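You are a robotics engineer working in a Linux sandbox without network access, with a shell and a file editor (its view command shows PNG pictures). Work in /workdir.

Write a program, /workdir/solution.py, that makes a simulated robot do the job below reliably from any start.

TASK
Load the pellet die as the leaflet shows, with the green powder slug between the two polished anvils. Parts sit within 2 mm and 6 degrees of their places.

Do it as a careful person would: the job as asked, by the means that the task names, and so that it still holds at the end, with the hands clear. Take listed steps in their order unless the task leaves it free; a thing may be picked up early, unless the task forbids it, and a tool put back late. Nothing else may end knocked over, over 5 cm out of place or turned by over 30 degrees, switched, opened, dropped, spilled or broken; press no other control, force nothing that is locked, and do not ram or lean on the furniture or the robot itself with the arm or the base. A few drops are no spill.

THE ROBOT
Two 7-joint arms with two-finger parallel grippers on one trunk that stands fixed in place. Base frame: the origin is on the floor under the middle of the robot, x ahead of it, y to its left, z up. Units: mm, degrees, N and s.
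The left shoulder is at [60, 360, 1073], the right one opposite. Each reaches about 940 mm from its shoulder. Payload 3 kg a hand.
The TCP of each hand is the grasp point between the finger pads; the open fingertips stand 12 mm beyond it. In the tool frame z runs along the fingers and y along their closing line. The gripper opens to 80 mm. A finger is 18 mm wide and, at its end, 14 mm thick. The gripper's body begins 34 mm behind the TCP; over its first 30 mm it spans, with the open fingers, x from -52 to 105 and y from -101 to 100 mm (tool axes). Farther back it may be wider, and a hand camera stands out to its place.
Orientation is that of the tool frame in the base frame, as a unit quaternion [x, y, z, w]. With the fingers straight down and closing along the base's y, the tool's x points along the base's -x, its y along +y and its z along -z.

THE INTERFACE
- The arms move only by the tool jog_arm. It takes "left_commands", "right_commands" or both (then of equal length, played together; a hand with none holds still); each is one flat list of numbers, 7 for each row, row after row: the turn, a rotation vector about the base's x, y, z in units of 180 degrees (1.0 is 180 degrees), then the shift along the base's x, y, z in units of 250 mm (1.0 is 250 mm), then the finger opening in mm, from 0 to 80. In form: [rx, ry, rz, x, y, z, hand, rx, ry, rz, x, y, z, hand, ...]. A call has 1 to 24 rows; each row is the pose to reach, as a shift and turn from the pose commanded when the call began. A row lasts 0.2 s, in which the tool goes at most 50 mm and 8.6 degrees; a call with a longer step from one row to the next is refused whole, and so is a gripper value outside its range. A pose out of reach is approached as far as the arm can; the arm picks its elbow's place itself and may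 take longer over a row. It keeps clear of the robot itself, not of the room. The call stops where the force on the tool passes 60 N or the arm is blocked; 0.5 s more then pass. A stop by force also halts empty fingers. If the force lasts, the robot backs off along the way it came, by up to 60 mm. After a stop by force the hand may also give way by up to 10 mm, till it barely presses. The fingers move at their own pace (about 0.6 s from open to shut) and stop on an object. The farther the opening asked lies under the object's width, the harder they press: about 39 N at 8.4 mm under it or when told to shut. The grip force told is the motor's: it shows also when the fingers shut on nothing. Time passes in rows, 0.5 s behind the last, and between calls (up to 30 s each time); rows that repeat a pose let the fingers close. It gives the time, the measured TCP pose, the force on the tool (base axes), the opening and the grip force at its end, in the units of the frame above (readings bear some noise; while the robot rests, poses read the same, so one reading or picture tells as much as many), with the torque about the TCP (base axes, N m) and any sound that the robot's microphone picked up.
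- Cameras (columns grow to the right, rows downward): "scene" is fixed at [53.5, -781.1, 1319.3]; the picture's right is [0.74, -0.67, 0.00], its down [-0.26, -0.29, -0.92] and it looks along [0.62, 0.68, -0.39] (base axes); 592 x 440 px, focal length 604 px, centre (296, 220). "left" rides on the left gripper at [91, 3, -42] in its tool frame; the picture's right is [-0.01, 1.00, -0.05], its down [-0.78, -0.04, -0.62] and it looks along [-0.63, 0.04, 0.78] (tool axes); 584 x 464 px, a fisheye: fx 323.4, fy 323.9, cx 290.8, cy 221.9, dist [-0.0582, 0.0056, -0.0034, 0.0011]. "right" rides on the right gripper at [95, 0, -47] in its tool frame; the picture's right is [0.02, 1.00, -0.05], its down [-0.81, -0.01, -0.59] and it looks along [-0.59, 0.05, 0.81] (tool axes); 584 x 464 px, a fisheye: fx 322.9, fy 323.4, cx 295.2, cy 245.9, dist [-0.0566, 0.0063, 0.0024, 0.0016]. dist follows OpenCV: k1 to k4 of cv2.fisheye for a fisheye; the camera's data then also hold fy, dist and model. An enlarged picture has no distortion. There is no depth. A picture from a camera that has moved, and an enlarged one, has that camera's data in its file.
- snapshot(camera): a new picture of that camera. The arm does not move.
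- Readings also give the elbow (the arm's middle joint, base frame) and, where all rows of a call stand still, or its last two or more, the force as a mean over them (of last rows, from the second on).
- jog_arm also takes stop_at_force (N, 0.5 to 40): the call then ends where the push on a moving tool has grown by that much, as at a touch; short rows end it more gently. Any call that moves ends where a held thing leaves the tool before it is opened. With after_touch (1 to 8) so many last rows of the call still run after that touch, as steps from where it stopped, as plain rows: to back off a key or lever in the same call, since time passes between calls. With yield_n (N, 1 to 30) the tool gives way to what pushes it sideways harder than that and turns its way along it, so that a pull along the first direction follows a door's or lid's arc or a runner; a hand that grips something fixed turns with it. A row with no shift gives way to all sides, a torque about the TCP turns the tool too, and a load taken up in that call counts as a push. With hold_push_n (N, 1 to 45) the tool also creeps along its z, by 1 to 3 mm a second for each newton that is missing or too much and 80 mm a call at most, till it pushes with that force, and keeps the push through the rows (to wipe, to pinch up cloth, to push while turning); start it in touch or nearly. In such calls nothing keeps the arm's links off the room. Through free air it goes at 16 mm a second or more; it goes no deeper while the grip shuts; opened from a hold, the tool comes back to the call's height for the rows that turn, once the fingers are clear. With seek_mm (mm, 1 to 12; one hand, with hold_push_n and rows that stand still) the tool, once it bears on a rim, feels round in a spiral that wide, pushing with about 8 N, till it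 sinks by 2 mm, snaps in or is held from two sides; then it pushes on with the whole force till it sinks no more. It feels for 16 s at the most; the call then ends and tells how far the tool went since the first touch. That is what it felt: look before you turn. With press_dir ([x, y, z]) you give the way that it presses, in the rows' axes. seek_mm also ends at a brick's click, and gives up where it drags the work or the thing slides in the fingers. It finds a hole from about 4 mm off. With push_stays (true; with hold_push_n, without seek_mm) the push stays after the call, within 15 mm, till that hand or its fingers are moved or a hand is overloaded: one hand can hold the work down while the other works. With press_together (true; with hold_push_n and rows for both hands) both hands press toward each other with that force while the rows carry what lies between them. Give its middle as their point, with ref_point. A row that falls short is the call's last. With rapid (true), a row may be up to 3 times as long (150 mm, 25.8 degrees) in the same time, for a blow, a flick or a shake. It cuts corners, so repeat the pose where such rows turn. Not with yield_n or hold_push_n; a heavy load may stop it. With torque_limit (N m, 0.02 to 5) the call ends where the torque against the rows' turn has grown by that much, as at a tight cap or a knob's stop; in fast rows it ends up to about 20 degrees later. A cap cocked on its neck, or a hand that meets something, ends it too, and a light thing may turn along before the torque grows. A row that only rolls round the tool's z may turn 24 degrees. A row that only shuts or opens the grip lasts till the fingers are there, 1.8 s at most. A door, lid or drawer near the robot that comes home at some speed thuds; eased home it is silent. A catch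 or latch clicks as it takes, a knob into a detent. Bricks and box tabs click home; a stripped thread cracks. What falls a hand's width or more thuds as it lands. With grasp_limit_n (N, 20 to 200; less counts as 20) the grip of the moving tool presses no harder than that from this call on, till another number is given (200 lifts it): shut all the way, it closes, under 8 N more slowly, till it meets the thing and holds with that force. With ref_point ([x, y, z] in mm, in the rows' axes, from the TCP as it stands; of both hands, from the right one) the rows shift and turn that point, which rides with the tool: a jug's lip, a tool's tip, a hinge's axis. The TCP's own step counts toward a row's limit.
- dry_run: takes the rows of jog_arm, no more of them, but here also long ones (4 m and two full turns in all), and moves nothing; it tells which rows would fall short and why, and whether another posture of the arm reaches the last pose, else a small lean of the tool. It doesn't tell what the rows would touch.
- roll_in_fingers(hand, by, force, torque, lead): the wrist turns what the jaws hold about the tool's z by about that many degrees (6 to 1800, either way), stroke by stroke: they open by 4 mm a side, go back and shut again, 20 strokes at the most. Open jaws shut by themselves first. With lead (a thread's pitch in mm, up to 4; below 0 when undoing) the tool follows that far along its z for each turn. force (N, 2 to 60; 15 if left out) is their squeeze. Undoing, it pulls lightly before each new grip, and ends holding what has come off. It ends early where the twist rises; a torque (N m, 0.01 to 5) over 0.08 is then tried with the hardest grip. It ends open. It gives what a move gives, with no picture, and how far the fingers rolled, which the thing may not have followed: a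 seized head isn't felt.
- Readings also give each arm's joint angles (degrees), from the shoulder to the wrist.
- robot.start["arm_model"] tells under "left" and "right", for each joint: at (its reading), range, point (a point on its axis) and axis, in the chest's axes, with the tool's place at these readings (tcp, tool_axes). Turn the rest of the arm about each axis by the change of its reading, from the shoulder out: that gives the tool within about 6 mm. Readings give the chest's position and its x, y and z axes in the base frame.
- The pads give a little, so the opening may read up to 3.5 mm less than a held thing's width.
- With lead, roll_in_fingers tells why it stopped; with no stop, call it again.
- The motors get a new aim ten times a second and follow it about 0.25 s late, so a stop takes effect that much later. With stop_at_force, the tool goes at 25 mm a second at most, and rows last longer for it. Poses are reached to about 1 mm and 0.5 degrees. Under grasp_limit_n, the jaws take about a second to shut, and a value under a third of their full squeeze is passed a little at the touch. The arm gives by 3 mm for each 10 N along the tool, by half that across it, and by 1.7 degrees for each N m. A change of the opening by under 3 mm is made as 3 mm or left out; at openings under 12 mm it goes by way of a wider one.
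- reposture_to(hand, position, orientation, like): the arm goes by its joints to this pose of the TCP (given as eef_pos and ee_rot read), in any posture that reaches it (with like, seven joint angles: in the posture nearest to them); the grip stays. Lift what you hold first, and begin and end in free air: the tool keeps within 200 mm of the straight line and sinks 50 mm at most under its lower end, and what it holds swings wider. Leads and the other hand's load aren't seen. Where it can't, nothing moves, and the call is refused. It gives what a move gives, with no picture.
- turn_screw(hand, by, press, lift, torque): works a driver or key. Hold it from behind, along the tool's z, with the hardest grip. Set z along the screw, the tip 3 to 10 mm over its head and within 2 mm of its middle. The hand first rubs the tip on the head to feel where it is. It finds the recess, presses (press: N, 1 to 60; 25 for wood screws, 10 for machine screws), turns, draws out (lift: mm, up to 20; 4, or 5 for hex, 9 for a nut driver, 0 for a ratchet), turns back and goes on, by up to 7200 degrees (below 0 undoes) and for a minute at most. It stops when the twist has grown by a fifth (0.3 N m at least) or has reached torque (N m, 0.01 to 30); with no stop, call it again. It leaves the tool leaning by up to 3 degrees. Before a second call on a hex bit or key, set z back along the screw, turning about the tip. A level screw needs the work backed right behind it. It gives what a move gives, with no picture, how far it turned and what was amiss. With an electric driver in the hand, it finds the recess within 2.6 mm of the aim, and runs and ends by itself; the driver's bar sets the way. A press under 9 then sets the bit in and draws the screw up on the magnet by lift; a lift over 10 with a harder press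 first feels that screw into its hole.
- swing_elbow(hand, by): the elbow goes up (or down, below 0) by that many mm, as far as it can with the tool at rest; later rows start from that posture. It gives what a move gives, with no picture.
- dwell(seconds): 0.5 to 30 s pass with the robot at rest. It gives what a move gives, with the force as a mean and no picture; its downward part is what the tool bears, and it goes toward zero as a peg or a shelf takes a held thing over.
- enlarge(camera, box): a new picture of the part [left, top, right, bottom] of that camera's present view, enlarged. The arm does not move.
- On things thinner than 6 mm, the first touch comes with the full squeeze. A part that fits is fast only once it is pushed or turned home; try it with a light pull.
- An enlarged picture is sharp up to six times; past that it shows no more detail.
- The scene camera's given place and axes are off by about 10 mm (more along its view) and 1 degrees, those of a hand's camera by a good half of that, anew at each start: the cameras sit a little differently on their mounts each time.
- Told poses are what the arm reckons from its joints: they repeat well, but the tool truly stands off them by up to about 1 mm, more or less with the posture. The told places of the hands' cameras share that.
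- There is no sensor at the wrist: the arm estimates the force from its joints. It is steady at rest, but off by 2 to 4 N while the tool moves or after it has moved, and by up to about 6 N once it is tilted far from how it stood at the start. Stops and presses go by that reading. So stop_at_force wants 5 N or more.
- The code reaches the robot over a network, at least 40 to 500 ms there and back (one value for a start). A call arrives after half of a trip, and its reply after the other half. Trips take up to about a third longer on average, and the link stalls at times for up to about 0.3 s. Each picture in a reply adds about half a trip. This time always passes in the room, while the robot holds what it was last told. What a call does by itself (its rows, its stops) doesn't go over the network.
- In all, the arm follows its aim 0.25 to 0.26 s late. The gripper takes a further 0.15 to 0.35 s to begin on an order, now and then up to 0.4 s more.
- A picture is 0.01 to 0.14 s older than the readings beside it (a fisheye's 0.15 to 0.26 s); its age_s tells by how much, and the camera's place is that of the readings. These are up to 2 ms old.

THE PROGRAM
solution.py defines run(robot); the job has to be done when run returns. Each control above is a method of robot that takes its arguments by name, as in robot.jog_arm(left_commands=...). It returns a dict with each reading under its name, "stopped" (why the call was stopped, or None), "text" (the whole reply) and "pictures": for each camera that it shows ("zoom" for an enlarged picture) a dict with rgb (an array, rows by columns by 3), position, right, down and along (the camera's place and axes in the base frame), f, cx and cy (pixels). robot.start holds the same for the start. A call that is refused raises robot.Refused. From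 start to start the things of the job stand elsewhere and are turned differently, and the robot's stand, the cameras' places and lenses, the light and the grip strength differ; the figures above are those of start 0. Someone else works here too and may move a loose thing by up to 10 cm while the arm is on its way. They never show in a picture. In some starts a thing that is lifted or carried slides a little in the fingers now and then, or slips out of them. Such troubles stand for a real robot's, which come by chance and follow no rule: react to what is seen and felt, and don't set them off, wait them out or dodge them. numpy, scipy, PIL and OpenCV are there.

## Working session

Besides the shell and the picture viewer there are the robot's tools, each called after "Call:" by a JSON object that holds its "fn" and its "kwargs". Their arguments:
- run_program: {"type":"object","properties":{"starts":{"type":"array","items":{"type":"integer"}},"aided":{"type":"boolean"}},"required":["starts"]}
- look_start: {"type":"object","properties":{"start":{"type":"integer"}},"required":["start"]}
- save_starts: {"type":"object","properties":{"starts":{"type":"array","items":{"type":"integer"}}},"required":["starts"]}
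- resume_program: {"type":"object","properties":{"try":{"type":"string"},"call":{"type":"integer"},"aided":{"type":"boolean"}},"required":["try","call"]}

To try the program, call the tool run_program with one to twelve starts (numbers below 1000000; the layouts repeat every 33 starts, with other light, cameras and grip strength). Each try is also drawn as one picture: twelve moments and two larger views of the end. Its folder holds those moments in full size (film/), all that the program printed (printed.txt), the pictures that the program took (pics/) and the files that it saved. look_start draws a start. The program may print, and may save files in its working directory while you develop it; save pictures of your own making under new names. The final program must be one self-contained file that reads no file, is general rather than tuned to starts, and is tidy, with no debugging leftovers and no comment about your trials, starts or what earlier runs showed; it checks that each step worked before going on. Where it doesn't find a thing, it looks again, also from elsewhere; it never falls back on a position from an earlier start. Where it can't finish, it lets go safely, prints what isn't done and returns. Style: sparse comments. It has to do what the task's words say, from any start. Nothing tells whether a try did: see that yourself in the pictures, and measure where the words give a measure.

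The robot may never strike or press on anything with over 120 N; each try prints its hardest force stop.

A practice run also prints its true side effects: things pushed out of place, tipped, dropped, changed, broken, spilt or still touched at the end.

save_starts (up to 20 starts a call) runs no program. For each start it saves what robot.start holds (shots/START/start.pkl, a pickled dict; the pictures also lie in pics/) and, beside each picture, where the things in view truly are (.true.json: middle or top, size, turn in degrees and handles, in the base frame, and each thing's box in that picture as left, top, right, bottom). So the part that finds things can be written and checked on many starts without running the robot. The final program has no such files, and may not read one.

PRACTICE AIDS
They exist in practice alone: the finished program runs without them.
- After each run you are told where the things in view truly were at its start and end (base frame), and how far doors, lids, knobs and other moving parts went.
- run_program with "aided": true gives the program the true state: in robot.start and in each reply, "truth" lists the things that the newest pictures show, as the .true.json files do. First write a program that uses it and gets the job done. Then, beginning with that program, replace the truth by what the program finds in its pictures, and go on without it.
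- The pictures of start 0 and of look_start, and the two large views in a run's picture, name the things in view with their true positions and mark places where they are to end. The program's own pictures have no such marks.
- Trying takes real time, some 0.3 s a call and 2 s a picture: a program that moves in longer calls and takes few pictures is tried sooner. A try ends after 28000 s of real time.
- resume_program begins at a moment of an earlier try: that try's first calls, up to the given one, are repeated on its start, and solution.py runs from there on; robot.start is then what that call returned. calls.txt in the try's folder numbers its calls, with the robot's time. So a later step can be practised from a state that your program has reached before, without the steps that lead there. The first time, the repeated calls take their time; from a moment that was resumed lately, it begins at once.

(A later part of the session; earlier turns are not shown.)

```bash
cd /workdir && cat dev/src/c_arm.py dev/src/d_bench.py
```

```text
class Arm:
    def __init__(self, robot, side):
        self.robot, self.side, self.readings = robot, side, dict(robot.start)
        self.mount, self.calibrated = np.zeros(6), False
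        self.opening = round(self.width)
        self.pose = np.array([0, 0, 0, 180., 0, 0])
        self.pose = self.measured()
        self.lens = robot.start['pictures'].get(side) or robot.snapshot(camera=side)['pictures'][side]
        self.lens_pose = self.pose.copy()

        model = robot.start['arm_model'][side]
        self.shoulder = np.add(model['point'][0], robot.start['chest position'])
        twist = (bearing(np.array(model['tool_axes'][0])) - bearing(np.subtract(model['tcp'], model['point'][0]))) % 360
        ends = twist + np.sign(model['axis'][6][2]) * (np.array(model['range'][6]) - model['at'][6])
        self.twists = np.arange(ends.min() + 12, ends.max() - 11, 8)
        self.rest = np.r_[self.shoulder + [300, 40 * np.sign(self.shoulder[1]), 130], 180, 0, 0]

    @property
    def width(self):
        return self.readings[self.side + '_grip_width']

    @property
    def squeeze(self):
        return self.readings[self.side + '_finger_force']

    @property
    def joints(self):
        return self.readings[self.side + '_joint angles']

    def measured(self):
        angles = Rotation.from_quat(self.readings[self.side + '_ee_rot']).as_euler('ZYX', degrees=True)
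        angles = self.pose[3:] + wrapped(angles * [1, -1, 1] - [0, 0, 180] - self.pose[3:])
        return np.r_[self.readings[self.side + '_eef_pos'], angles]

    def from_tool(self, points):
        pose = self.measured()
        return pose[:3] + np.asarray(points) @ orientation(pose).T

    def follow(self, poses, opening=None, **limits):
        """Plays the poses as rows and returns why they were stopped, if they were."""
        if opening is not None:
            self.opening = int(np.clip(round(opening), 0, 80))
        for start in range(0, len(poses), 24):
            part = np.array(poses[start:start + 24])
            turns = Rotation.from_matrix(orientation(part) @ orientation(self.pose).T).as_rotvec() / np.pi
            rows = np.c_[turns, (part[:, :3] - self.pose[:3]) / 250, np.full(len(part), self.opening)]
            reply = self.robot.jog_arm(**{self.side + '_commands': rows.ravel().tolist()}, **limits)
            self.readings.update(reply)
            self.pose = part[len(part) // 2]
            reached, why = self.measured(), reply['stopped']
            if not why and 'out of reach' in reply['text'] and abs(reached - part[-1]).max() > 2:
                why = 'out of reach'
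            self.pose = reached if why or 'seek_mm' in limits else part[-1]
            if why:
                #D say('STOP', why, reached, 'aim', part[-1], reply[self.side + '_ft_force'], self.width, self.squeeze, np.array(self.joints))
                return why
        return None

    def move(self, pose, speed=40, opening=None, rest=0, **limits):
        return self.follow([*path([self.pose, pose], speed)] + [pose] * rest, opening, **limits)

    def grip(self, opening, gently=False):
        self.follow([self.pose] * (6 if gently else 3), opening, grasp_limit_n=20 if gently else 200)

    def unwind(self):
        """Brings an elbow that has drifted aside back up; for use in free air only."""
        if abs(self.joints[2]) > 25:
            #D say('unwind', np.array(self.joints))
            like = [*self.robot.start[self.side + '_joint angles'][:3], self.joints[3], 0, *self.joints[5:]]
            turn = Rotation.from_matrix(orientation(self.pose)).as_quat()
            with contextlib.suppress(self.robot.Refused):
                self.readings.update(self.robot.reposture_to(
                    hand=self.side, position=self.pose[:3].tolist(), orientation=turn.tolist(), like=like))
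                self.pose = self.measured()
            #D say('unwound', np.array(self.joints))

    def settle(self, pose, speed=15):
        """Goes to a pose in free air and takes out what the arm is off by."""
        for _ in range(3):
            if self.move(pose, speed, rest=1):
                continue
            miss = self.measured() - pose
            off = abs(miss) > .7
            if not off.any():
                return
            #D say('settle miss', miss)
            if abs(miss).max() > 12:
                break
            self.pose = pose + off * np.r_[np.round(miss[:3]), miss[3:]]
        if abs(self.measured() - pose).max() > 1.5:
            self.pose = self.measured()
            raise Setback('the hand did not get to its place')

    def camera(self, poses):
        """Where the camera's eye and axes would be at these poses."""
        eye, axes = mounted(self.lens, self.mount)
        turn = orientation(poses) @ orientation(self.lens_pose).T
        return poses[..., :3] + turn @ (eye - self.lens_pose[:3]), turn @ axes

    def enlarge(self, point, radius):
        eye, axes = self.camera(self.measured())
        rows, columns = self.lens['rgb'].shape[:2]
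        half = min(self.lens['f'] * np.arctan(radius / np.linalg.norm(point - eye)), rows / 2 - 1)
        x, y = np.clip(fisheye(self.lens, (point - eye) @ axes), half, [columns - half, rows - half])
        reply = self.robot.enlarge(camera=self.side, box=[int(v) for v in (x - half, y - half, x + half, y + half)])
        self.readings.update(reply)
        picture = reply['pictures']['zoom']
        centre = np.array([picture['cx'], picture['cy']]) - .5
        return View(picture['rgb'], *mounted(picture, self.mount), picture['f'], centre), picture

    def hide_hand(self, view):
        for box, side in itertools.product(FINGER_BOXES, (-1, 1)):
            view.hide(self.from_tool((corners(box) + [0, self.width / 2, 0]) * [1, side, 1]))
        view.hide(self.from_tool(corners([(-32, -104, -36), (18, 104, -34)])))
        #D record(self, view)
        return view

    def zoom(self, point, radius):
        return self.hide_hand(self.enlarge(point[:3], radius)[0])

    def top_view(self, size=900, focal=290):
        """The whole fisheye picture, redrawn as if the camera looked straight down."""
        reply = self.robot.snapshot(camera=self.side)
        self.readings.update(reply)
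        picture = reply['pictures'][self.side]
        eye, axes = mounted(picture, self.mount)
        down = np.diag([1., -1., -1.])
        rays = np.dstack([*np.meshgrid(*[np.arange(size) - size / 2] * 2), np.full((size, size), focal)])
        rays = rays @ down @ axes
        pixels = fisheye(picture, rays) - .5
        view = View(View.sample(picture['rgb'], pixels), eye, down, focal, np.full(2, size / 2))
        inside = (pixels > 3).all(2) & (pixels < np.array(picture['rgb'].shape[1::-1]) - 4).all(2)
        view.clear &= inside & (unit(rays)[..., 2] > .6)
        return self.hide_hand(view)

    def finger_edges(self):
        starts, spans = FINGER_EDGES[:, :1], FINGER_EDGES[:, 1:] - FINGER_EDGES[:, :1]
        points = (starts + np.linspace(.12, .88, 12)[:, None] * spans).reshape(-1, 3) + [0, self.width / 2, 0]
        tangents = np.repeat(unit(spans[:, 0]), 12, 0)
        points, tangents = (np.r_[half, half * [1, -1, 1]] for half in (points, tangents))
        return self.from_tool(points), tangents @ orientation(self.measured()).T

    def calibrate(self):
        """Finds how the camera really sits on the hand from pictures of the fingers."""
        self.mount = np.zeros(6)
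        self.grip(24)
        view, _ = self.enlarge(self.from_tool([0, 0, -6]), 70)
        points, tangents = self.finger_edges()
        for spans, step, blur in (((20, 20, 27), 1.5, 3), ((2, 2, 5), .4, 1.5)):
            shifts = self.mount[:3] + grid(spans, step)
            self.mount[:3] = shifts[view.match(points[::2], tangents[::2], -shifts @ view.axes.T, blur)[0].argmax()]
        shots = [(*self.enlarge(self.from_tool([0, 0, -5]), 38), points, tangents)]
        self.grip(80)
        shots += [(*self.enlarge(self.from_tool([3, y, -4]), 22), *self.finger_edges()) for y in (-51, 51)]

        def errors(mount):
            gaps = []
            for (view, picture, points, _), (_, found, edge, normals) in zip(shots, snaps):
                view.eye, view.axes = mounted(picture, mount)
                gaps.append(((view.project(points[found]) - edge) * normals).sum(1))
            return np.r_[np.concatenate(gaps), mount[3:]]
        for reach in (14, 8, 4, 2.5, 2.5):
            snaps = [view.snap(points, tangents, reach) for view, _, points, tangents in shots]
            self.mount = least_squares(errors, self.mount, loss='cauchy', f_scale=reach / 4).x
            close = abs(errors(self.mount)) < 1
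        self.calibrated = close.sum() > .45 * sum(snap[0].sum() for snap in snaps)
        #D say('mount', self.side, self.mount, close.sum() / sum(snap[0].sum() for snap in snaps))

    def spare_reach(self, poses):
        """How much farther the arm could stretch; negative where a pose is out of reach."""
        along = orientation(poses)[..., 2]
        span = poses[..., :3] - WRIST_BACK * along - self.shoulder
        axial = (span * along).sum(-1)
        radial = np.linalg.norm(span - axial[..., None] * along, axis=-1)
        twist = poses[..., 3] - bearing(poses[..., :3] - self.shoulder)
        turnable = (twist > self.twists[0] - 6) & (twist < self.twists[-1] + 6)
        return np.where(turnable, ARM_LENGTH - np.hypot(axial, radial - WRIST_ASIDE), -1)

    def clearance(self, poses, opening, obstacles):
        """At each pose, the least gap between the hand and the obstacles (x, y, z, radius)."""
        turns = orientation(poses)
        along = turns[..., 2]
        sideways = unit(np.cross(along, self.shoulder - poses[:, :3]))
        wrist = np.stack([np.cross(sideways, along), sideways, along], -1)
        offsets = (obstacles[:, :3] - poses[:, None, :3]).astype(np.float32)
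        gaps = np.inf
        for axes, boxes in ((turns, np.r_[FINGER_BOXES + [0, opening / 2, 0], HAND_BOXES]), (wrist, WRIST_BOXES)):
            x, y, z = np.ascontiguousarray(np.moveaxis(offsets @ axes.astype(np.float32), -1, 0))
            for low, high in boxes.astype(np.float32):
                outside = sum((v - np.clip(v, a, b)) ** 2 for v, a, b in zip((x, abs(y), z), low, high))
                gaps = np.minimum(gaps, outside)
        return (np.sqrt(gaps) - obstacles[:, 3]).min(1, initial=99)


def path(waypoints, speed):
    """Poses along the waypoints, at most speed (mm) and 8 degrees apart."""
    poses = []
    for start, end in zip(waypoints, waypoints[1:]):
        count = np.ceil(max(np.linalg.norm(end[:3] - start[:3]) / speed, np.linalg.norm(end[3:] - start[3:]) / 8))
        poses.extend(np.linspace(start, end, int(count) + 1)[1:])
    return np.array(poses or waypoints[-1:])


class Grip(namedtuple('Grip', 'lean tips width aside')):
    """A way to hold a part: the fingers' lowest corner is `tips` over its underside, `aside` of its axis."""

    def pose(self, part_pose, yaw):
        yaw = np.asarray(yaw, float)
        cos, sin = np.cos(np.radians(self.lean)), np.sin(np.radians(self.lean))
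        pad = np.clip(-self.lean / (8 if self.tips > 3 else 3), -5, 5)
        held = part_pose[:3] + (self.aside * heading(yaw - 90) + 2.5 * UP) @ attitude(part_pose).T
        tcp = held - (pad * cos + 9 * sin) * heading(yaw) + (self.tips - 2.5 + 12 * cos + 8.5 * abs(sin)) * UP
        return np.concatenate([tcp, np.stack([yaw, 0 * yaw + self.lean, 0 * yaw], -1)], -1)


# The ways in which a ring that has fallen is looked for: level, then tilted toward all sides.
SLANTS = np.pad(np.r_[circle(0, 0, 1), circle(12, 0, 6), circle(23, 0, 10)][:, :2], [(0, 0), (3, 0)])


class Part:
    def __init__(self, name, pose):
        self.name, self.pose, self.origin, self.misses = name, pose, pose[:3], 0


def column(pose, radius, height):
    """An upright cylinder as obstacle points."""
    rims = [circle(radius, z, int(radius) + 4) for z in np.arange(height, 0, -14)]
    points = np.concatenate(rims + [circle(radius / 2, height, 4)]) @ attitude(pose).T + pose[:3]
    return np.c_[points, np.full(len(points), 2.)]


def easel():
    """Points of the leaflet's easel from a front corner: x toward its back, y along it."""
    slope = np.linspace(0, 1, 41)[:, None] * LEAFLET_TOP
    panel = [slope[i % 2::2] + [0, y, 0] for i, y in enumerate((15, 30, 50, 75, 100, 130, 160))]
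    strut = np.linspace([LEAFLET_DEPTH, 60, 0], .7 * LEAFLET_TOP + [0, 60, 0], 12)
    return np.concatenate([slope, *panel, strut, (strut + [0, 60, 0]) / 2])


def wood_maps(views, cells):
    pixels = [view.project(cells) for view in views]
    seen = np.array([view.sample(view.clear, p) > 0 for view, p in zip(views, pixels)])
    return np.array([view.sample(view.colours['wood'], p) for view, p in zip(views, pixels)]) * seen, seen


def peaks(cells, scores, count, spacing):
    found, scores = [], scores.copy()
    for _ in range(count):
        found.append(cells[scores.argmax()])
        scores[apart(cells, found[-1]) < spacing] = -1
    return found


class Bench:
    """What has been seen of the things on the bench."""

    def __init__(self):
        self.level, self.scale = BENCH_GUESS, 1.
        self.board = self.board_axes = self.board_size = self.die = None
        self.layers = [('foot', 0)]
        self.parts, self.posts, self.doubts = [], {}, []
        self.leaflet = np.zeros((0, 4))

    def shape(self, name):
        return Shape(self.layers if name == 'foot' else [(name, 0)], self.scale)

    def on_board(self, points, inset=0):
        return (abs((points[..., :3] - self.board) @ self.board_axes)[..., :2] < self.board_size / 2 - inset).all(-1)

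    def around_board(self, margin, step):
        """Cells on the board and on the bench around it, each at the height of its surface."""
        cells = grid((*self.board_size / 2 + margin, 0), step) @ self.board_axes.T + self.board
        cells[~self.on_board(cells), 2] = self.level
        return cells

    def post(self, name):
        return self.board + self.board_axes @ self.posts[name]

    def on_post(self, points):
        return sum(apart(points, self.post(name)) < RADIUS[name] for name in self.posts) > 0

    def on_die(self, points):
        return apart(points, self.die) < RADIUS['foot'] * self.scale

    def surface(self, points):
        rise = BOARD_THICKNESS * self.on_board(points) + PEDESTAL_HEIGHT * self.on_post(points)
        return self.level + rise + STEPS[0].seat * self.scale * self.on_die(points)

    def free_spots(self, name):
        radius = RADIUS[name] * self.scale
        cells = self.around_board(-radius - 5, 4)
        room = apart(cells[:, None], self.obstacles()).min(1) - radius
        roomy = room >= min(7, room.max())
        return [upright(cell) for cell in np.unique(peaks(cells[roomy], room[roomy], 8, 25), axis=0)]

    def may_be_back(self, direction):
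        """The robot stands at the bench's front or at its end, and then either side may be the back."""
        return self.board @ direction > -350

    def fence(self):
        """Stands for the equipment behind the board."""
        points = np.zeros((0, 3))
        things = [part.pose for part in self.parts] + [self.die] * (self.die is not None)
        for outward in filter(self.may_be_back, np.outer([-1, 1], self.board_axes[:, 1])):
            distance = max([135] + [(pose[:3] - self.board) @ outward + 85 for pose in things])
            wall = grid((360, 0, 20), 20) @ self.board_axes.T
            points = np.r_[points, wall + self.board + distance * outward + 55 * UP]
        return np.c_[points, np.full(len(points), 7.)]

    def obstacles(self, handled=None, die=True):
        """Points (x, y, z, radius) of all things but the handled part and its post."""
        if self.board is None:
            return self.leaflet
        k, clouds = self.scale, [self.leaflet, self.fence()]
        things = [(part.name, part.pose) for part in self.parts if part is not handled]
        if die and self.die is not None:
            things += [(name, upright(self.die[:3] + z * k * UP)) for name, z in self.layers]
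        clouds += [column(pose, RADIUS[name] * k, HEIGHT[name] * k) for name, pose in things]
        for name in self.posts:
            if not (handled and handled.name == name and self.on_post(handled.pose)):
                clouds.append(column(upright(self.post(name)), RADIUS[name] * .95, POST_HEIGHT - 1))
        return np.concatenate(clouds)

    def find_board(self, views, known_size=False):
        step = 2
        cells = grid((450, 600, 0), step).reshape(451, 601, 3) + [620, 0, self.level + BOARD_THICKNESS]
        wood, seen = wood_maps(views, cells)
        mask = (wood.sum(0) > .7 * seen.sum(0)).astype(np.uint8)
        mask = cv2.morphologyEx(mask, cv2.MORPH_OPEN, np.ones((3, 3), np.uint8))
        mask = cv2.morphologyEx(mask, cv2.MORPH_CLOSE, np.ones((5, 5), np.uint8))
        best, most = None, .2
        for contour in cv2.findContours(mask, cv2.RETR_EXTERNAL, cv2.CHAIN_APPROX_SIMPLE)[0]:
            sides = np.sort(cv2.minAreaRect(contour)[1])[::-1] * step
            likeness = cv2.contourArea(contour) * step ** 2 / np.maximum(sides, BOARD_SIZE).prod()
            if likeness > most:
                best, most = contour, likeness
        if best is None:
            return False
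        inside = cells[cv2.drawContours(np.zeros_like(mask), [best], 0, 1, cv2.FILLED) > 0]
        rim = cells[tuple(cv2.convexHull(best)[:, 0, ::-1].T)]
        sides = np.roll(rim, 1, 0) - rim
        angles = np.arange(0, 90, .5)
        yaw = angles[(np.linalg.norm(sides, axis=1) * np.exp(-wrapped(bearing(sides) - angles[:, None], 90) ** 2 / 8)).sum(1).argmax()]
        if np.ptp(inside @ heading(yaw)) < np.ptp(inside @ heading(yaw + 90)):
            yaw += 90
        if self.board_axes is not None and heading(yaw) @ self.board_axes[:, 0] < 0:
            yaw += 180
        axes = np.stack([heading(yaw), heading(yaw + 90), UP], 1)
        low, high = np.percentile(inside @ axes, [1.5, 98.5], axis=0)
        size = (high - low)[:2] / .97
        #D say('board', axes @ (low + high) / 2, yaw, size, most, board_truth())
        if known_size and abs(size - self.board_size).max() > 10:
            return False
        self.board, self.board_axes, self.board_size = axes @ (low + high) / 2, axes, size
        return True

    def find_level(self, views):
        """Finds where the views agree best on the wood; the parts on it make that seem 9 mm too high."""
        cells = grid((200, 120, 0), 2).reshape(201, 121, 3) @ self.board_axes.T + self.board

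        def disagreement(rise):
            wood, seen = wood_maps(views, cells + rise * UP)
            return wood.std(0)[seen.all(0)].sum() / (1 + wood.mean(0)[seen.all(0)].sum())
        self.level += min(range(-30, 51, 2), key=disagreement) - 9

    def colour_share(self, name, views, positions, pose=np.zeros(5)):
        top = [r for r, z in PROFILES[name] if z == HEIGHT[name]]
        face = circle(32, 20, 8) if name == 'foot' else circle(np.mean(top), HEIGHT[name], 8)
        right = seen = 0
        for view in views:
            pixels = view.project(positions[:, None] + face @ attitude(pose).T * self.scale)
            clear = view.sample(view.clear, pixels)
            right = right + (clear * view.sample(view.colours[COLOUR.get(name, 'steel')], pixels)).sum(1)
            seen = seen + clear.sum(1)
        return right / np.maximum(seen, 3)

    def likely_poses(self, name, views, cells, slant):
        """The poses at which the views show a rim of the part's size and colour."""
        rim = circle(RADIUS[name] - .4, max(z for r, z in PROFILES[name] if r == RADIUS[name]), 20) * self.scale
        turn, middle = attitude(slant).T, cells.mean(0)
        edges, seen = sum(view.match(rim @ turn + middle, unit(np.cross(UP, rim)) @ turn, cells - middle, 1.5)
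                          for view in views)
        scores = edges / (seen + 8)
        best = np.argsort(scores)[-3000:]
        scores = scores[best] * (.3 + self.colour_share(name, views, cells[best], slant))
        return [upright(cell) + slant for cell in peaks(cells[best], scores, 2 if slant.any() else 8, 6)]

    def weigh(self, name, views, pose, rise):
        """The best fit near the pose and how well the views bear it out."""
        shape = self.shape(name)
        pose, score = shape.search(views, pose, grid((4, 4, rise), 1), 1)
        score *= .3 + .7 * self.colour_share(name, views, pose[None, :3], pose)[0]
        return score * .8 ** sum(apart(pose, doubt) < 6 for doubt in self.doubts), pose

    def find(self, name, views, cells, rise, slants=SLANTS[:1]):
        poses = [pose for slant in slants for pose in self.likely_poses(name, views, cells, slant)]
        fits = [self.weigh(name, views, pose, rise) for pose in poses]
        #D say('find', name, np.sort([f[0] for f in fits])[::-1][:4] * 100, err(name, max(fits, key=lambda fit: fit[0])[1], self.scale))
        return max(fits, key=lambda fit: fit[0])

    def find_foot(self, views):
        """Finds the bare foot, whose scale is not known yet."""
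        cells, fits = self.around_board(230, 3), []
        cells = cells[~self.on_board(cells, -25)]
        for self.scale in np.arange(.9, 1.12, .04):
            fits.append((*self.find('foot', views, cells, 5), self.scale))
        score, die, self.scale = max(fits, key=lambda fit: fit[0])
        if score > .2:
            self.die = die
        return score > .2

    def find_die(self, views):
        score, die = self.weigh('foot', views, self.die, 1)
        #D say('weigh die', score, err('foot', die, self.scale))
        if score < .3:
            cells = self.around_board(300, 2)
            score, die = self.find('foot', views, cells[apart(cells, self.die) < 140], 2)
        if score > .2:
            self.die = np.r_[die[:2], self.die[2:]]
        return score > .2

    def find_parts(self, views):
        """Confirms the loose parts where they were and searches for those that are not there."""
        wanted = [step.name for step in STEPS[len(self.layers) - 1:]]
        known, self.parts = self.parts, []
        for part in known:
            score, pose = self.weigh(part.name, views, part.pose, 1)
            #D say('weigh', part.name, score, err(part.name, pose, self.scale))
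            if score > .3:
                part.pose = np.r_[pose[:2], part.pose[2:]]
                self.parts.append(part)
                wanted.remove(part.name)
        for name in sorted(wanted, key=list(PROFILES).index):
            self.find_part(name, views)

    def find_part(self, name, views):
        cells, is_ring = self.around_board(220, 2), name in RINGS
        for other, pose in [('foot', self.die)] * (not is_ring) + [(part.name, part.pose) for part in self.parts]:
            cells = cells[apart(cells, pose) / self.scale > RADIUS[other] + RADIUS[name] - (12 if is_ring else 3)]
        cells[:, 2] = self.surface(cells) + is_ring * PEDESTAL_HEIGHT / 2
        slants = [SLANTS[:1], SLANTS[1:]] if name in self.posts else [SLANTS[:1]]
        for area, slant in itertools.product((self.on_board(cells, -5), ~self.on_board(cells)), slants):
            score, pose = self.find(name, views, cells[area], 6 if is_ring else 2, slant)
            if score > .3:
                if is_ring and name not in self.posts:
                    self.posts[name] = (pose[:3] - self.board) @ self.board_axes * [1, 1, 0]
                if not tilt(pose):
                    pose[2] = self.surface(pose)
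                return self.parts.append(Part(name, pose))

    def find_on_shaft(self, step, view):
        """Finds a ring anywhere between the top of its shaft and its seat."""
        shape = self.shape(step.name)
        heights = np.arange(step.entry - 4, step.seat, -9) * self.scale
        return best_fit(shape.locate_ring(view, upright(self.die[:3] + z * UP), 12, 7) for z in heights)

    def find_leaflet(self, views):
        """Fits the end of the leaflet's easel that is next to the die, by its bright edges."""
        outward = self.board_axes[:, 0] * np.sign((self.die[:3] - self.board) @ self.board_axes[:, 0])
        run = np.linspace(.06, .94, 8)[:, None]
        edges = np.concatenate([run * [LEAFLET_DEPTH, 0, 0], run * LEAFLET_TOP * .45, run * [0, 70, 0],
                                run[::2] * [0, 40, 0] + [LEAFLET_DEPTH, 0, 0]]) + 2 * UP
        inward = np.repeat([[0, 1, 0], [0, 1, 0], [.6, 0, .8], [-1, 0, 0]], [8, 8, 8, 4], 0)

        def search(yaws, side, cells, gap):
            fits = []
            for yaw in yaws:
                axes, sums, count = np.stack([heading(yaw + 90 * side), heading(yaw), UP]), 0, 0
                for view in views:
                    pixels = [view.project(cells[:, None] + (edges + way * inward) @ axes) for way in (gap, -gap)]
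                    inner, outer = (view.sample(view.colours['grey'], p) for p in pixels)
                    seen = view.sample(view.clear, pixels[0]) * view.sample(view.clear, pixels[1])
                    sums = sums + (seen * np.clip(5 * (inner - outer) / (inner + outer + 20), -.3, 1)).sum(1)
                    count = count + seen.sum(1)
                scores = sums / (count + 15)
                fits.append((scores.max(), yaw, side, cells[scores.argmax()], axes))
            return max(fits, key=lambda fit: fit[0])
        cells = grid((120, 220, 0), 5) @ self.board_axes.T + self.die[:3] + 150 * outward
        sides = [side for side in (-1, 1) if self.may_be_back(heading(bearing(outward) + 90 * side))]
        rough = [search(bearing(outward) + np.arange(-27, 28, 3), side, cells, 5) for side in sides]
        fine = [search(yaw + np.arange(-3, 3.1, .5), side, corner + grid((7, 7, 0), 1), 2)
                for _, yaw, side, corner, _ in rough]
        best = max(fit[0] for fit in fine)
        #D for f in fine: say('leaflet', f[0], f[3] + np.array([96.5, 210, 0]) @ f[4], bearing(f[4][1]), leaflet_truth())
        if best > .3:
            points = np.concatenate([easel() @ axes + corner for score, _, _, corner, axes in fine if score > .8 * best])
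            self.leaflet = np.c_[points, np.full(len(points), 7.)]
            #D for v in views: v.rec['marks'].append(v.project(points))
        return best > .3
```

```bash
cd /workdir && head -330 dev/src/e_job.py
```

```text
Plan = namedtuple('Plan', 'cost arm part grip pick_yaw place_yaw spot')
DETOUR_COST = 5


def shortfall(margin, wanted):
    """A cost that grows as a margin shrinks and is endless once it is used up."""
    return np.where(margin > 0, np.clip(1 - margin / wanted, 0, 1) ** 2, np.inf)


def cheapest(plans):
    return min(plans, key=lambda plan: plan.cost, default=Plan(np.inf, *[None] * 6))


class Job:
    def __init__(self, robot):
        self.robot, self.bench = robot, Bench()
        self.arms = [Arm(robot, side) for side in ('left', 'right')]
        self.arm = None
        self.load = self.held_by = self.offset = self.source = None

    # Moving about

    def free(self, waypoints, obstacles):
        poses = path(waypoints, 12)
        if (self.arm.spare_reach(poses) < 2).any():
            return -99
        gap = self.arm.clearance(poses, self.arm.opening, obstacles).min()
        if self.load:
            name, k = self.load.name, self.bench.scale
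            middles = (poses[:, :3] + orientation(poses) @ self.offset + HEIGHT[name] * k / 2 * UP)[:, None]
            beside = apart(obstacles, middles) - RADIUS[name] * k
            level = abs(obstacles[:, 2] - middles[..., 2]) - HEIGHT[name] * k / 2 - 6 * (name in RINGS)
            gap = min(gap, (np.maximum(beside, level) - obstacles[:, 3]).min(initial=99))
        return gap

    def route(self, start, goal):
        """The lowest simple way to the goal that keeps clear of everything."""
        obstacles, best = self.bench.obstacles(self.load), (-9, None)
        wanted = min(7, *(self.free([pose], obstacles) - .5 for pose in (start, goal)))
        inward = unit((self.arm.shoulder - goal[:3]) * [1, 1, 0])
        middle = start[:3] if self.bench.board is None else self.bench.board
        vias = [goal[:3] + unit((start - goal)[:3] * [1, 1, 0]) * min(75, apart(start, goal)),
                goal[:3], start[:3], (start + goal)[:3] / 2, middle, middle + 120 * inward, self.arm.rest[:3]]
        heights = self.bench.level + np.array([0, 70, 105, 140, 190, 330])
        for via, floor, ceiling, turn in itertools.product(vias, heights, heights[[5, 4, 2]], range(3)):
            first = max(start[2], floor)
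            second = max(goal[2], min(first, ceiling))
            waypoints = [start, np.r_[start[:2], first, start[3:]],
                         np.r_[via[:2], first, (goal if turn == 0 else start)[3:]],
                         np.r_[via[:2], second, (start if turn == 1 else goal)[3:]],
                         np.r_[goal[:2], second, goal[3:]], goal]
            gap = self.free(waypoints, obstacles)
            if gap > best[0]:
                best = gap, waypoints
            if gap >= max(wanted, 0):
                break
        #D say('route', start, goal, 'gap', best[0], wanted, via, first, second, turn, np.array(self.arm.joints))
        if best[0] < -1:
            raise Setback('there is no free way for the hand')
        return best[1]

    def travel(self, goal, waypoints=None):
        for _ in range(4):
            why = self.arm.follow(path(waypoints or self.route(self.arm.pose, goal), 30 if self.load else 45))
            if not why:
                return self.arm.settle(goal)
            if not self.load or 'left the tool' not in why:
                break
            self.check_load()
            waypoints = None
        raise Setback('the hand was stopped on its way')

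    def use(self, arm):
        if arm is not self.arm:
            self.arm, = (other for other in self.arms if other is not arm)
            self.travel(self.arm.rest)
            self.arm.unwind()
            self.arm = arm
        for turn in (-40, 40, -80, 0):
            if not arm.calibrated:
                arm.calibrate()
            if arm.calibrated:
                return
            self.travel(arm.rest + [100, 0, 0, turn, 0, 0])
        raise Setback('the hand camera could not be calibrated')

    # Looking

    def stand_over(self, spot, height, turn, plumb=False):
        """Brings the camera across the board from the spot, or plumb over it, as well as the arm can."""
        arm, bench = self.arm, self.bench
        inward = unit((arm.shoulder - spot[:3]) * [1, 1, 0])
        pulls, yaws = (a.ravel() for a in np.meshgrid(np.arange(0, 330, 20), bearing(-inward) + arm.twists[::2]))
        positions = spot[:3] + pulls[:, None] * inward + (-80 if plumb else 35) * heading(yaws)
        poses = np.c_[positions[:, :2], 0 * yaws + bench.level + height, yaws, np.zeros((len(yaws), 2))]
        if self.load:
            poses[:, 4] = arm.pose[4]
        askew = abs(wrapped(yaws - bearing(bench.board_axes[:, 1]) - turn, 180))
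        cost = askew / 25 + abs(wrapped(yaws - bearing(inward))) / 120 + abs(yaws - arm.pose[3]) / 500
        cost += pulls / (8 if plumb else 50) + shortfall(arm.spare_reach(poses) - 5, 10)
        cost += 3 * shortfall(arm.clearance(poses, arm.opening, bench.obstacles()) - 5, 15)
        self.travel(poses[cost.argmin()])

    def look_at(self, spot, height=215, turn=0):
        self.stand_over(spot, height, turn)
        return self.arm.top_view()

    def look_over_board(self, turn=0):
        along = self.bench.board_axes[:, 0]
        along = along * np.sign((self.arm.pose[:3] - self.bench.board) @ along + 1e-6)
        return [self.look_at(self.bench.board + way * along, turn=turn) for way in (70, -70)]

    def beside_die(self):
        bench = self.bench
        along = bench.board_axes[:, 0]
        return bench.die[:3] + 80 * along * np.sign((bench.board - bench.die[:3]) @ along)

    def explore(self, turn):
        """Finds the board, the foot, the parts' scale and the leaflet."""
        bench = self.bench
        self.use(self.arms[0])
        arm = self.arm
        for x, y in ((560, 150), (400, 0), (600, -50), (560, 330)):
            self.travel(np.array([x, y, BENCH_GUESS + 350, 180., 0, 0]))
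            if bench.find_board([arm.top_view()]):
                break
        else:
            raise Setback('the parts board was not found')
        overview = [self.look_at(bench.board, 320, turn)]
        bench.find_board(overview)
        views = self.look_over_board(turn)
        bench.find_level(views)
        if not (bench.find_board(overview) and bench.find_foot(views + overview)):
            raise Setback('the die foot was not found')
        zooms = []
        for spot, height in ((self.beside_die(), 215), ((bench.board + bench.die[:3]) / 2, 130), (bench.board, 215)):
            views.append(self.look_at(spot, height, turn))
            zooms.append(arm.zoom(bench.die[:3] + 20 * UP, 55))
            if not len(bench.leaflet):
                bench.find_leaflet(views[-1:])
        foot = bench.shape('foot')
        die, _ = foot.fit(views, bench.die, rise=5, stretch=.03)
        die, share = foot.fit(zooms, die, rise=5, stretch=.03, reaches=(5, 4, 3, 2, 2))
        #D say('foot', die, share, foot.scale, err('foot', die, foot.scale), 'level', bench.level, k_truth())
        if share < .4:
            bench.die = None
            raise Setback('the die foot was not seen clearly')
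        bench.die, bench.scale, bench.level = die, foot.scale, die[2]
        bench.find_board(overview)
        bench.find_leaflet(views[2:] + overview)

    def survey(self, name, turn):
        """Looks where everything stands now, and farther afield if a part of this name is missing."""
        bench = self.bench
        needed = sum(step.name == name for step in STEPS[len(bench.layers) - 1:])
        self.arm.opening = 80
        views = self.look_over_board(turn)
        self.arm.unwind()
        bench.find_board(views, known_size=True)
        across = bench.board_axes[:, 1]
        for spot in (None, self.beside_die(), bench.board + 90 * across, bench.board - 90 * across):
            if spot is not None:
                views.append(self.look_at(spot, turn=turn))
            if bench.find_die(views):
                bench.find_parts(views)
                if sum(part.name == name for part in bench.parts) == needed:
                    return True
        return False

    def inspect(self, part):
        """Measures a loose part from close by."""
        shape, k = self.bench.shape(part.name), self.bench.scale
        size = np.hypot(RADIUS[part.name], HEIGHT[part.name] / 2) * k
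        view = self.arm.zoom(part.pose[:3] + HEIGHT[part.name] * k / 2 * UP, size + 16)
        if part.name in RINGS:
            pose, share = shape.locate_ring(view, part.pose, 16, 10)
        else:
            pose, share = shape.locate(view, part.pose, 8)
        #D say('inspect', part.name, pose, 'share', share, 'moved', pose[:3] - part.pose[:3], err(part.name, pose, k)); mark(view, shape, pose)
        if share < .55:
            self.bench.doubts.append(part.pose[:2])
            self.bench.parts.remove(part)
            raise Setback(f'the {part.name} is not where it was seen')
        part.pose = pose

    def footing(self, name, pose):
        """The point of a part that is aimed: its underside, or for a ring where that would be if level."""
        return pose[:3] + (attitude(pose) @ UP - UP) * HEIGHT[name] * self.bench.scale / 2 * (name in RINGS)

    def check_load(self, view=None):
        """Measures where the carried part sits in the fingers, hides it in the view and returns its tilt."""
        arm, name, k = self.arm, self.load.name, self.bench.scale
        shape, pose = self.bench.shape(name), upright(arm.from_tool(self.offset))
        if view is None:
            view = arm.zoom(pose[:3] + HEIGHT[name] * k / 2 * UP, np.hypot(RADIUS[name], HEIGHT[name] / 2) * k + 14)
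        held = arm.squeeze > 4 and arm.width > self.held_by.width - 3.5
        if name in RINGS:
            found, share = shape.locate_ring(view, pose, 8, 10)
            if not self.held_by.aside:
                held = share > .6 and np.linalg.norm(self.footing(name, found) - pose[:3]) < 4.5
        else:
            slides = grid((4, 0, 12), 2 * view.pixel_size(pose)) @ orientation(arm.pose * [0, 0, 0, 1, 0, 0]).T - 9 * UP
            found, share = shape.fit([view], pose, 1, .5)
            if share < .7:
                other = shape.fit([view], shape.search([view], pose, slides, 1.5)[0], 1, 1)
                found, share = best_fit([(found, share), other])
        #D say('load', name, 'share', share, held, 'moved', found - pose, arm.width, arm.squeeze, err(name, found, k)); mark(view, shape, found)
        if not held:
            self.bench.parts.remove(self.load)
            self.load = None
            raise Setback(f'the {name} slipped out of the fingers')
        if share > .55:
            hand = arm.measured()
            self.offset = (self.footing(name, found) - hand[:3]) @ orientation(hand)
            pose = found
        rims = [circle(RADIUS[name] * k + .5, z * k, 24) for z in (0, HEIGHT[name])]
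        view.hide(np.concatenate(rims) @ attitude(pose).T + pose[:3])
        return tilt(pose)

    # Planning

    def grips(self, step, part):
        """The large ring is taken by its wall, so that it stays round; all else across its width."""
        k = self.bench.scale
        if step.name == 'large ring':
            aside = (RADIUS[step.name] - RING_WALL / 2 - .5) * k
            return [Grip(lean, max(.3, step.tips - .6 * part.misses - abs(lean) / 6) * k, RING_WALL * k, side * aside)
                    for lean in LEANS for side in (-1, 1)]
        return [Grip(lean, step.tips * k, 2 * RADIUS[step.name] * k, 0) for lean in LEANS]

    def headroom(self, step):
        return (HEIGHT[step.name] - step.tips) * self.bench.scale + 22

    def options(self, arm, step, grip, part, place):
        """For each yaw, the cost of working on the part at this place, or at the die if there is none."""
        bench, k = self.bench, self.bench.scale
        if place is None:
            place, rises, obstacles = bench.die, np.linspace(step.release, step.hover, 3) * k, bench.obstacles(part, die=False)
        else:
            rises = np.array([0, self.headroom(step)])
            obstacles = bench.obstacles(part, die=not bench.on_die(place))
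        yaws = bearing(place[:3] - arm.shoulder) + arm.twists
        poses = grip.pose(place, yaws) + rises[:, None, None] * RISE
        cost = 2 * shortfall(arm.spare_reach(poses).min(0) - 6, 25)
        if np.isfinite(cost).any():
            obstacles = obstacles[apart(obstacles, place) < 300]
            gaps = arm.clearance(poses.reshape(-1, 6), grip.width + 10, obstacles)
            cost += 6 * shortfall(gaps.reshape(len(rises), -1).min(0), 10)
            target = place[:3] + (rises[0] + HEIGHT[step.name] * k / 2) * UP
            sight = unit(arm.camera(poses[-1])[0] - target)
            ahead = np.maximum((obstacles[:, :3] - target) @ sight.T, 0)
            aside = np.linalg.norm(obstacles[:, None, :3] - target - ahead[..., None] * sight, axis=-1)
            cost += 3 * shortfall(aside.min(0, initial=99) + .1, RADIUS[step.name] + 3)
        return yaws, cost

    def plans(self, step, part, source, spot=None):
        """Ways of carrying a part from the source to the die, or to a spot on the board."""
        for arm, grip in itertools.product(self.arms, self.grips(step, part)):
            pick_yaws, pick = self.options(arm, step, grip, part, source)
            slope = heading(pick_yaws - 90) @ downhill(source)
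            if grip.aside and tilt(source) > TIPPED - 1:
                pick += 3 * shortfall(-np.sign(grip.aside) * slope - .8, .2)
            elif not grip.aside:
                pick += tilt(source) * slope ** 2
            if not np.isfinite(pick).any():
                continue
            pick += abs(pick_yaws - arm.pose[3]) / 600
            place_yaws, place = self.options(arm, step, grip, part, spot)
            cost = pick[:, None] + place + abs(pick_yaws[:, None] - place_yaws) / 250 + .7 * (arm is not self.arm)
            cost += (grip.lean / (10 if grip.lean < 0 else 14)) ** 2 * (5 if step.name in RINGS else 1)
            i, j = np.unravel_index(cost.argmin(), cost.shape)
            yield Plan(cost[i, j], arm, part, grip, pick_yaws[i], place_yaws[j], spot)

    def plan(self, step):
        """The best way to the die; if that is poor, to a free spot from which there is a better one."""
        parts = [part for part in self.bench.parts if part.name == step.name]
        level = [part for part in parts if tilt(part.pose) < (8 if step.name == 'small ring' else TIPPED)]
        best = cheapest(plan for part in level for plan in self.plans(step, part, part.pose))
        if best.cost > DETOUR_COST:
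            for part, spot in itertools.product(parts, self.bench.free_spots(step.name)):
                first = cheapest(self.plans(step, part, part.pose, spot))
                total = DETOUR_COST + first.cost + cheapest(self.plans(step, part, spot)).cost
                best = cheapest([best, first._replace(cost=total)])
        if not np.isfinite(best.cost):
            raise Setback(f'the {step.name} is out of reach')
        #D say('PLAN', step.name, best.cost, best.arm.side, best.part.pose, 'lean', best.grip.lean, 'yaws', best.pick_yaw, best.place_yaw, best.grip.aside, best.spot)
        return best

    def choose(self, name, variants, costs):
        """Readies the arm with the cheapest of all variants and yaws, and returns the three."""
        choices = []
        for arm, variant in itertools.product(self.arms, variants):
            yaws, cost = costs(arm, variant)
            choices.append((cost.min() + .7 * (arm is not self.arm), arm, variant, yaws[cost.argmin()]))
        cost, arm, variant, yaw = min(choices, key=lambda choice: choice[0])
        #D say('TIP', name, cost, arm.side, yaw, variant)
        if not np.isfinite(cost):
            raise Setback(f'the {name} is out of reach')
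        self.use(arm)
        return arm, variant, yaw

    # Handling

    def descend(self, pose):
        self.arm.settle(np.r_[pose[:2], self.arm.pose[2] - 12, pose[3:]])
        if self.arm.move(pose, 4, rest=1, stop_at_force=9) and self.arm.pose[2] - pose[2] > 1.5:
            raise Setback('the hand met something on its way down')

    def approach(self, step, part, grip, yaw):
        """Hovers over a part, measures it and returns the pose in which to hold it."""
        seen_at = part.pose
        self.arm.opening = round(grip.width + 10)
        self.travel(grip.pose(part.pose, yaw) + self.headroom(step) * RISE)
        self.inspect(part)
        if apart(part.pose, seen_at) > 5 or tilt(part.pose - seen_at) > 8:
            raise Setback(f'the {part.name} lies otherwise than it seemed')
        return grip.pose(part.pose, yaw)

    def take(self, part, grip, hold):
        self.load, self.held_by, self.source = part, grip, hold
        hand = self.arm.measured()
        self.offset = (self.footing(part.name, part.pose) - hand[:3]) @ orientation(hand)
        self.offset[1] = -grip.aside

    def pick(self, step, plan):
        arm, part, grip = self.arm, plan.part, plan.grip
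        hold = self.approach(step, part, grip, plan.pick_yaw)
        if part.name == 'small ring':
            return self.lift_lightly(step, plan)
        self.descend(hold)
```

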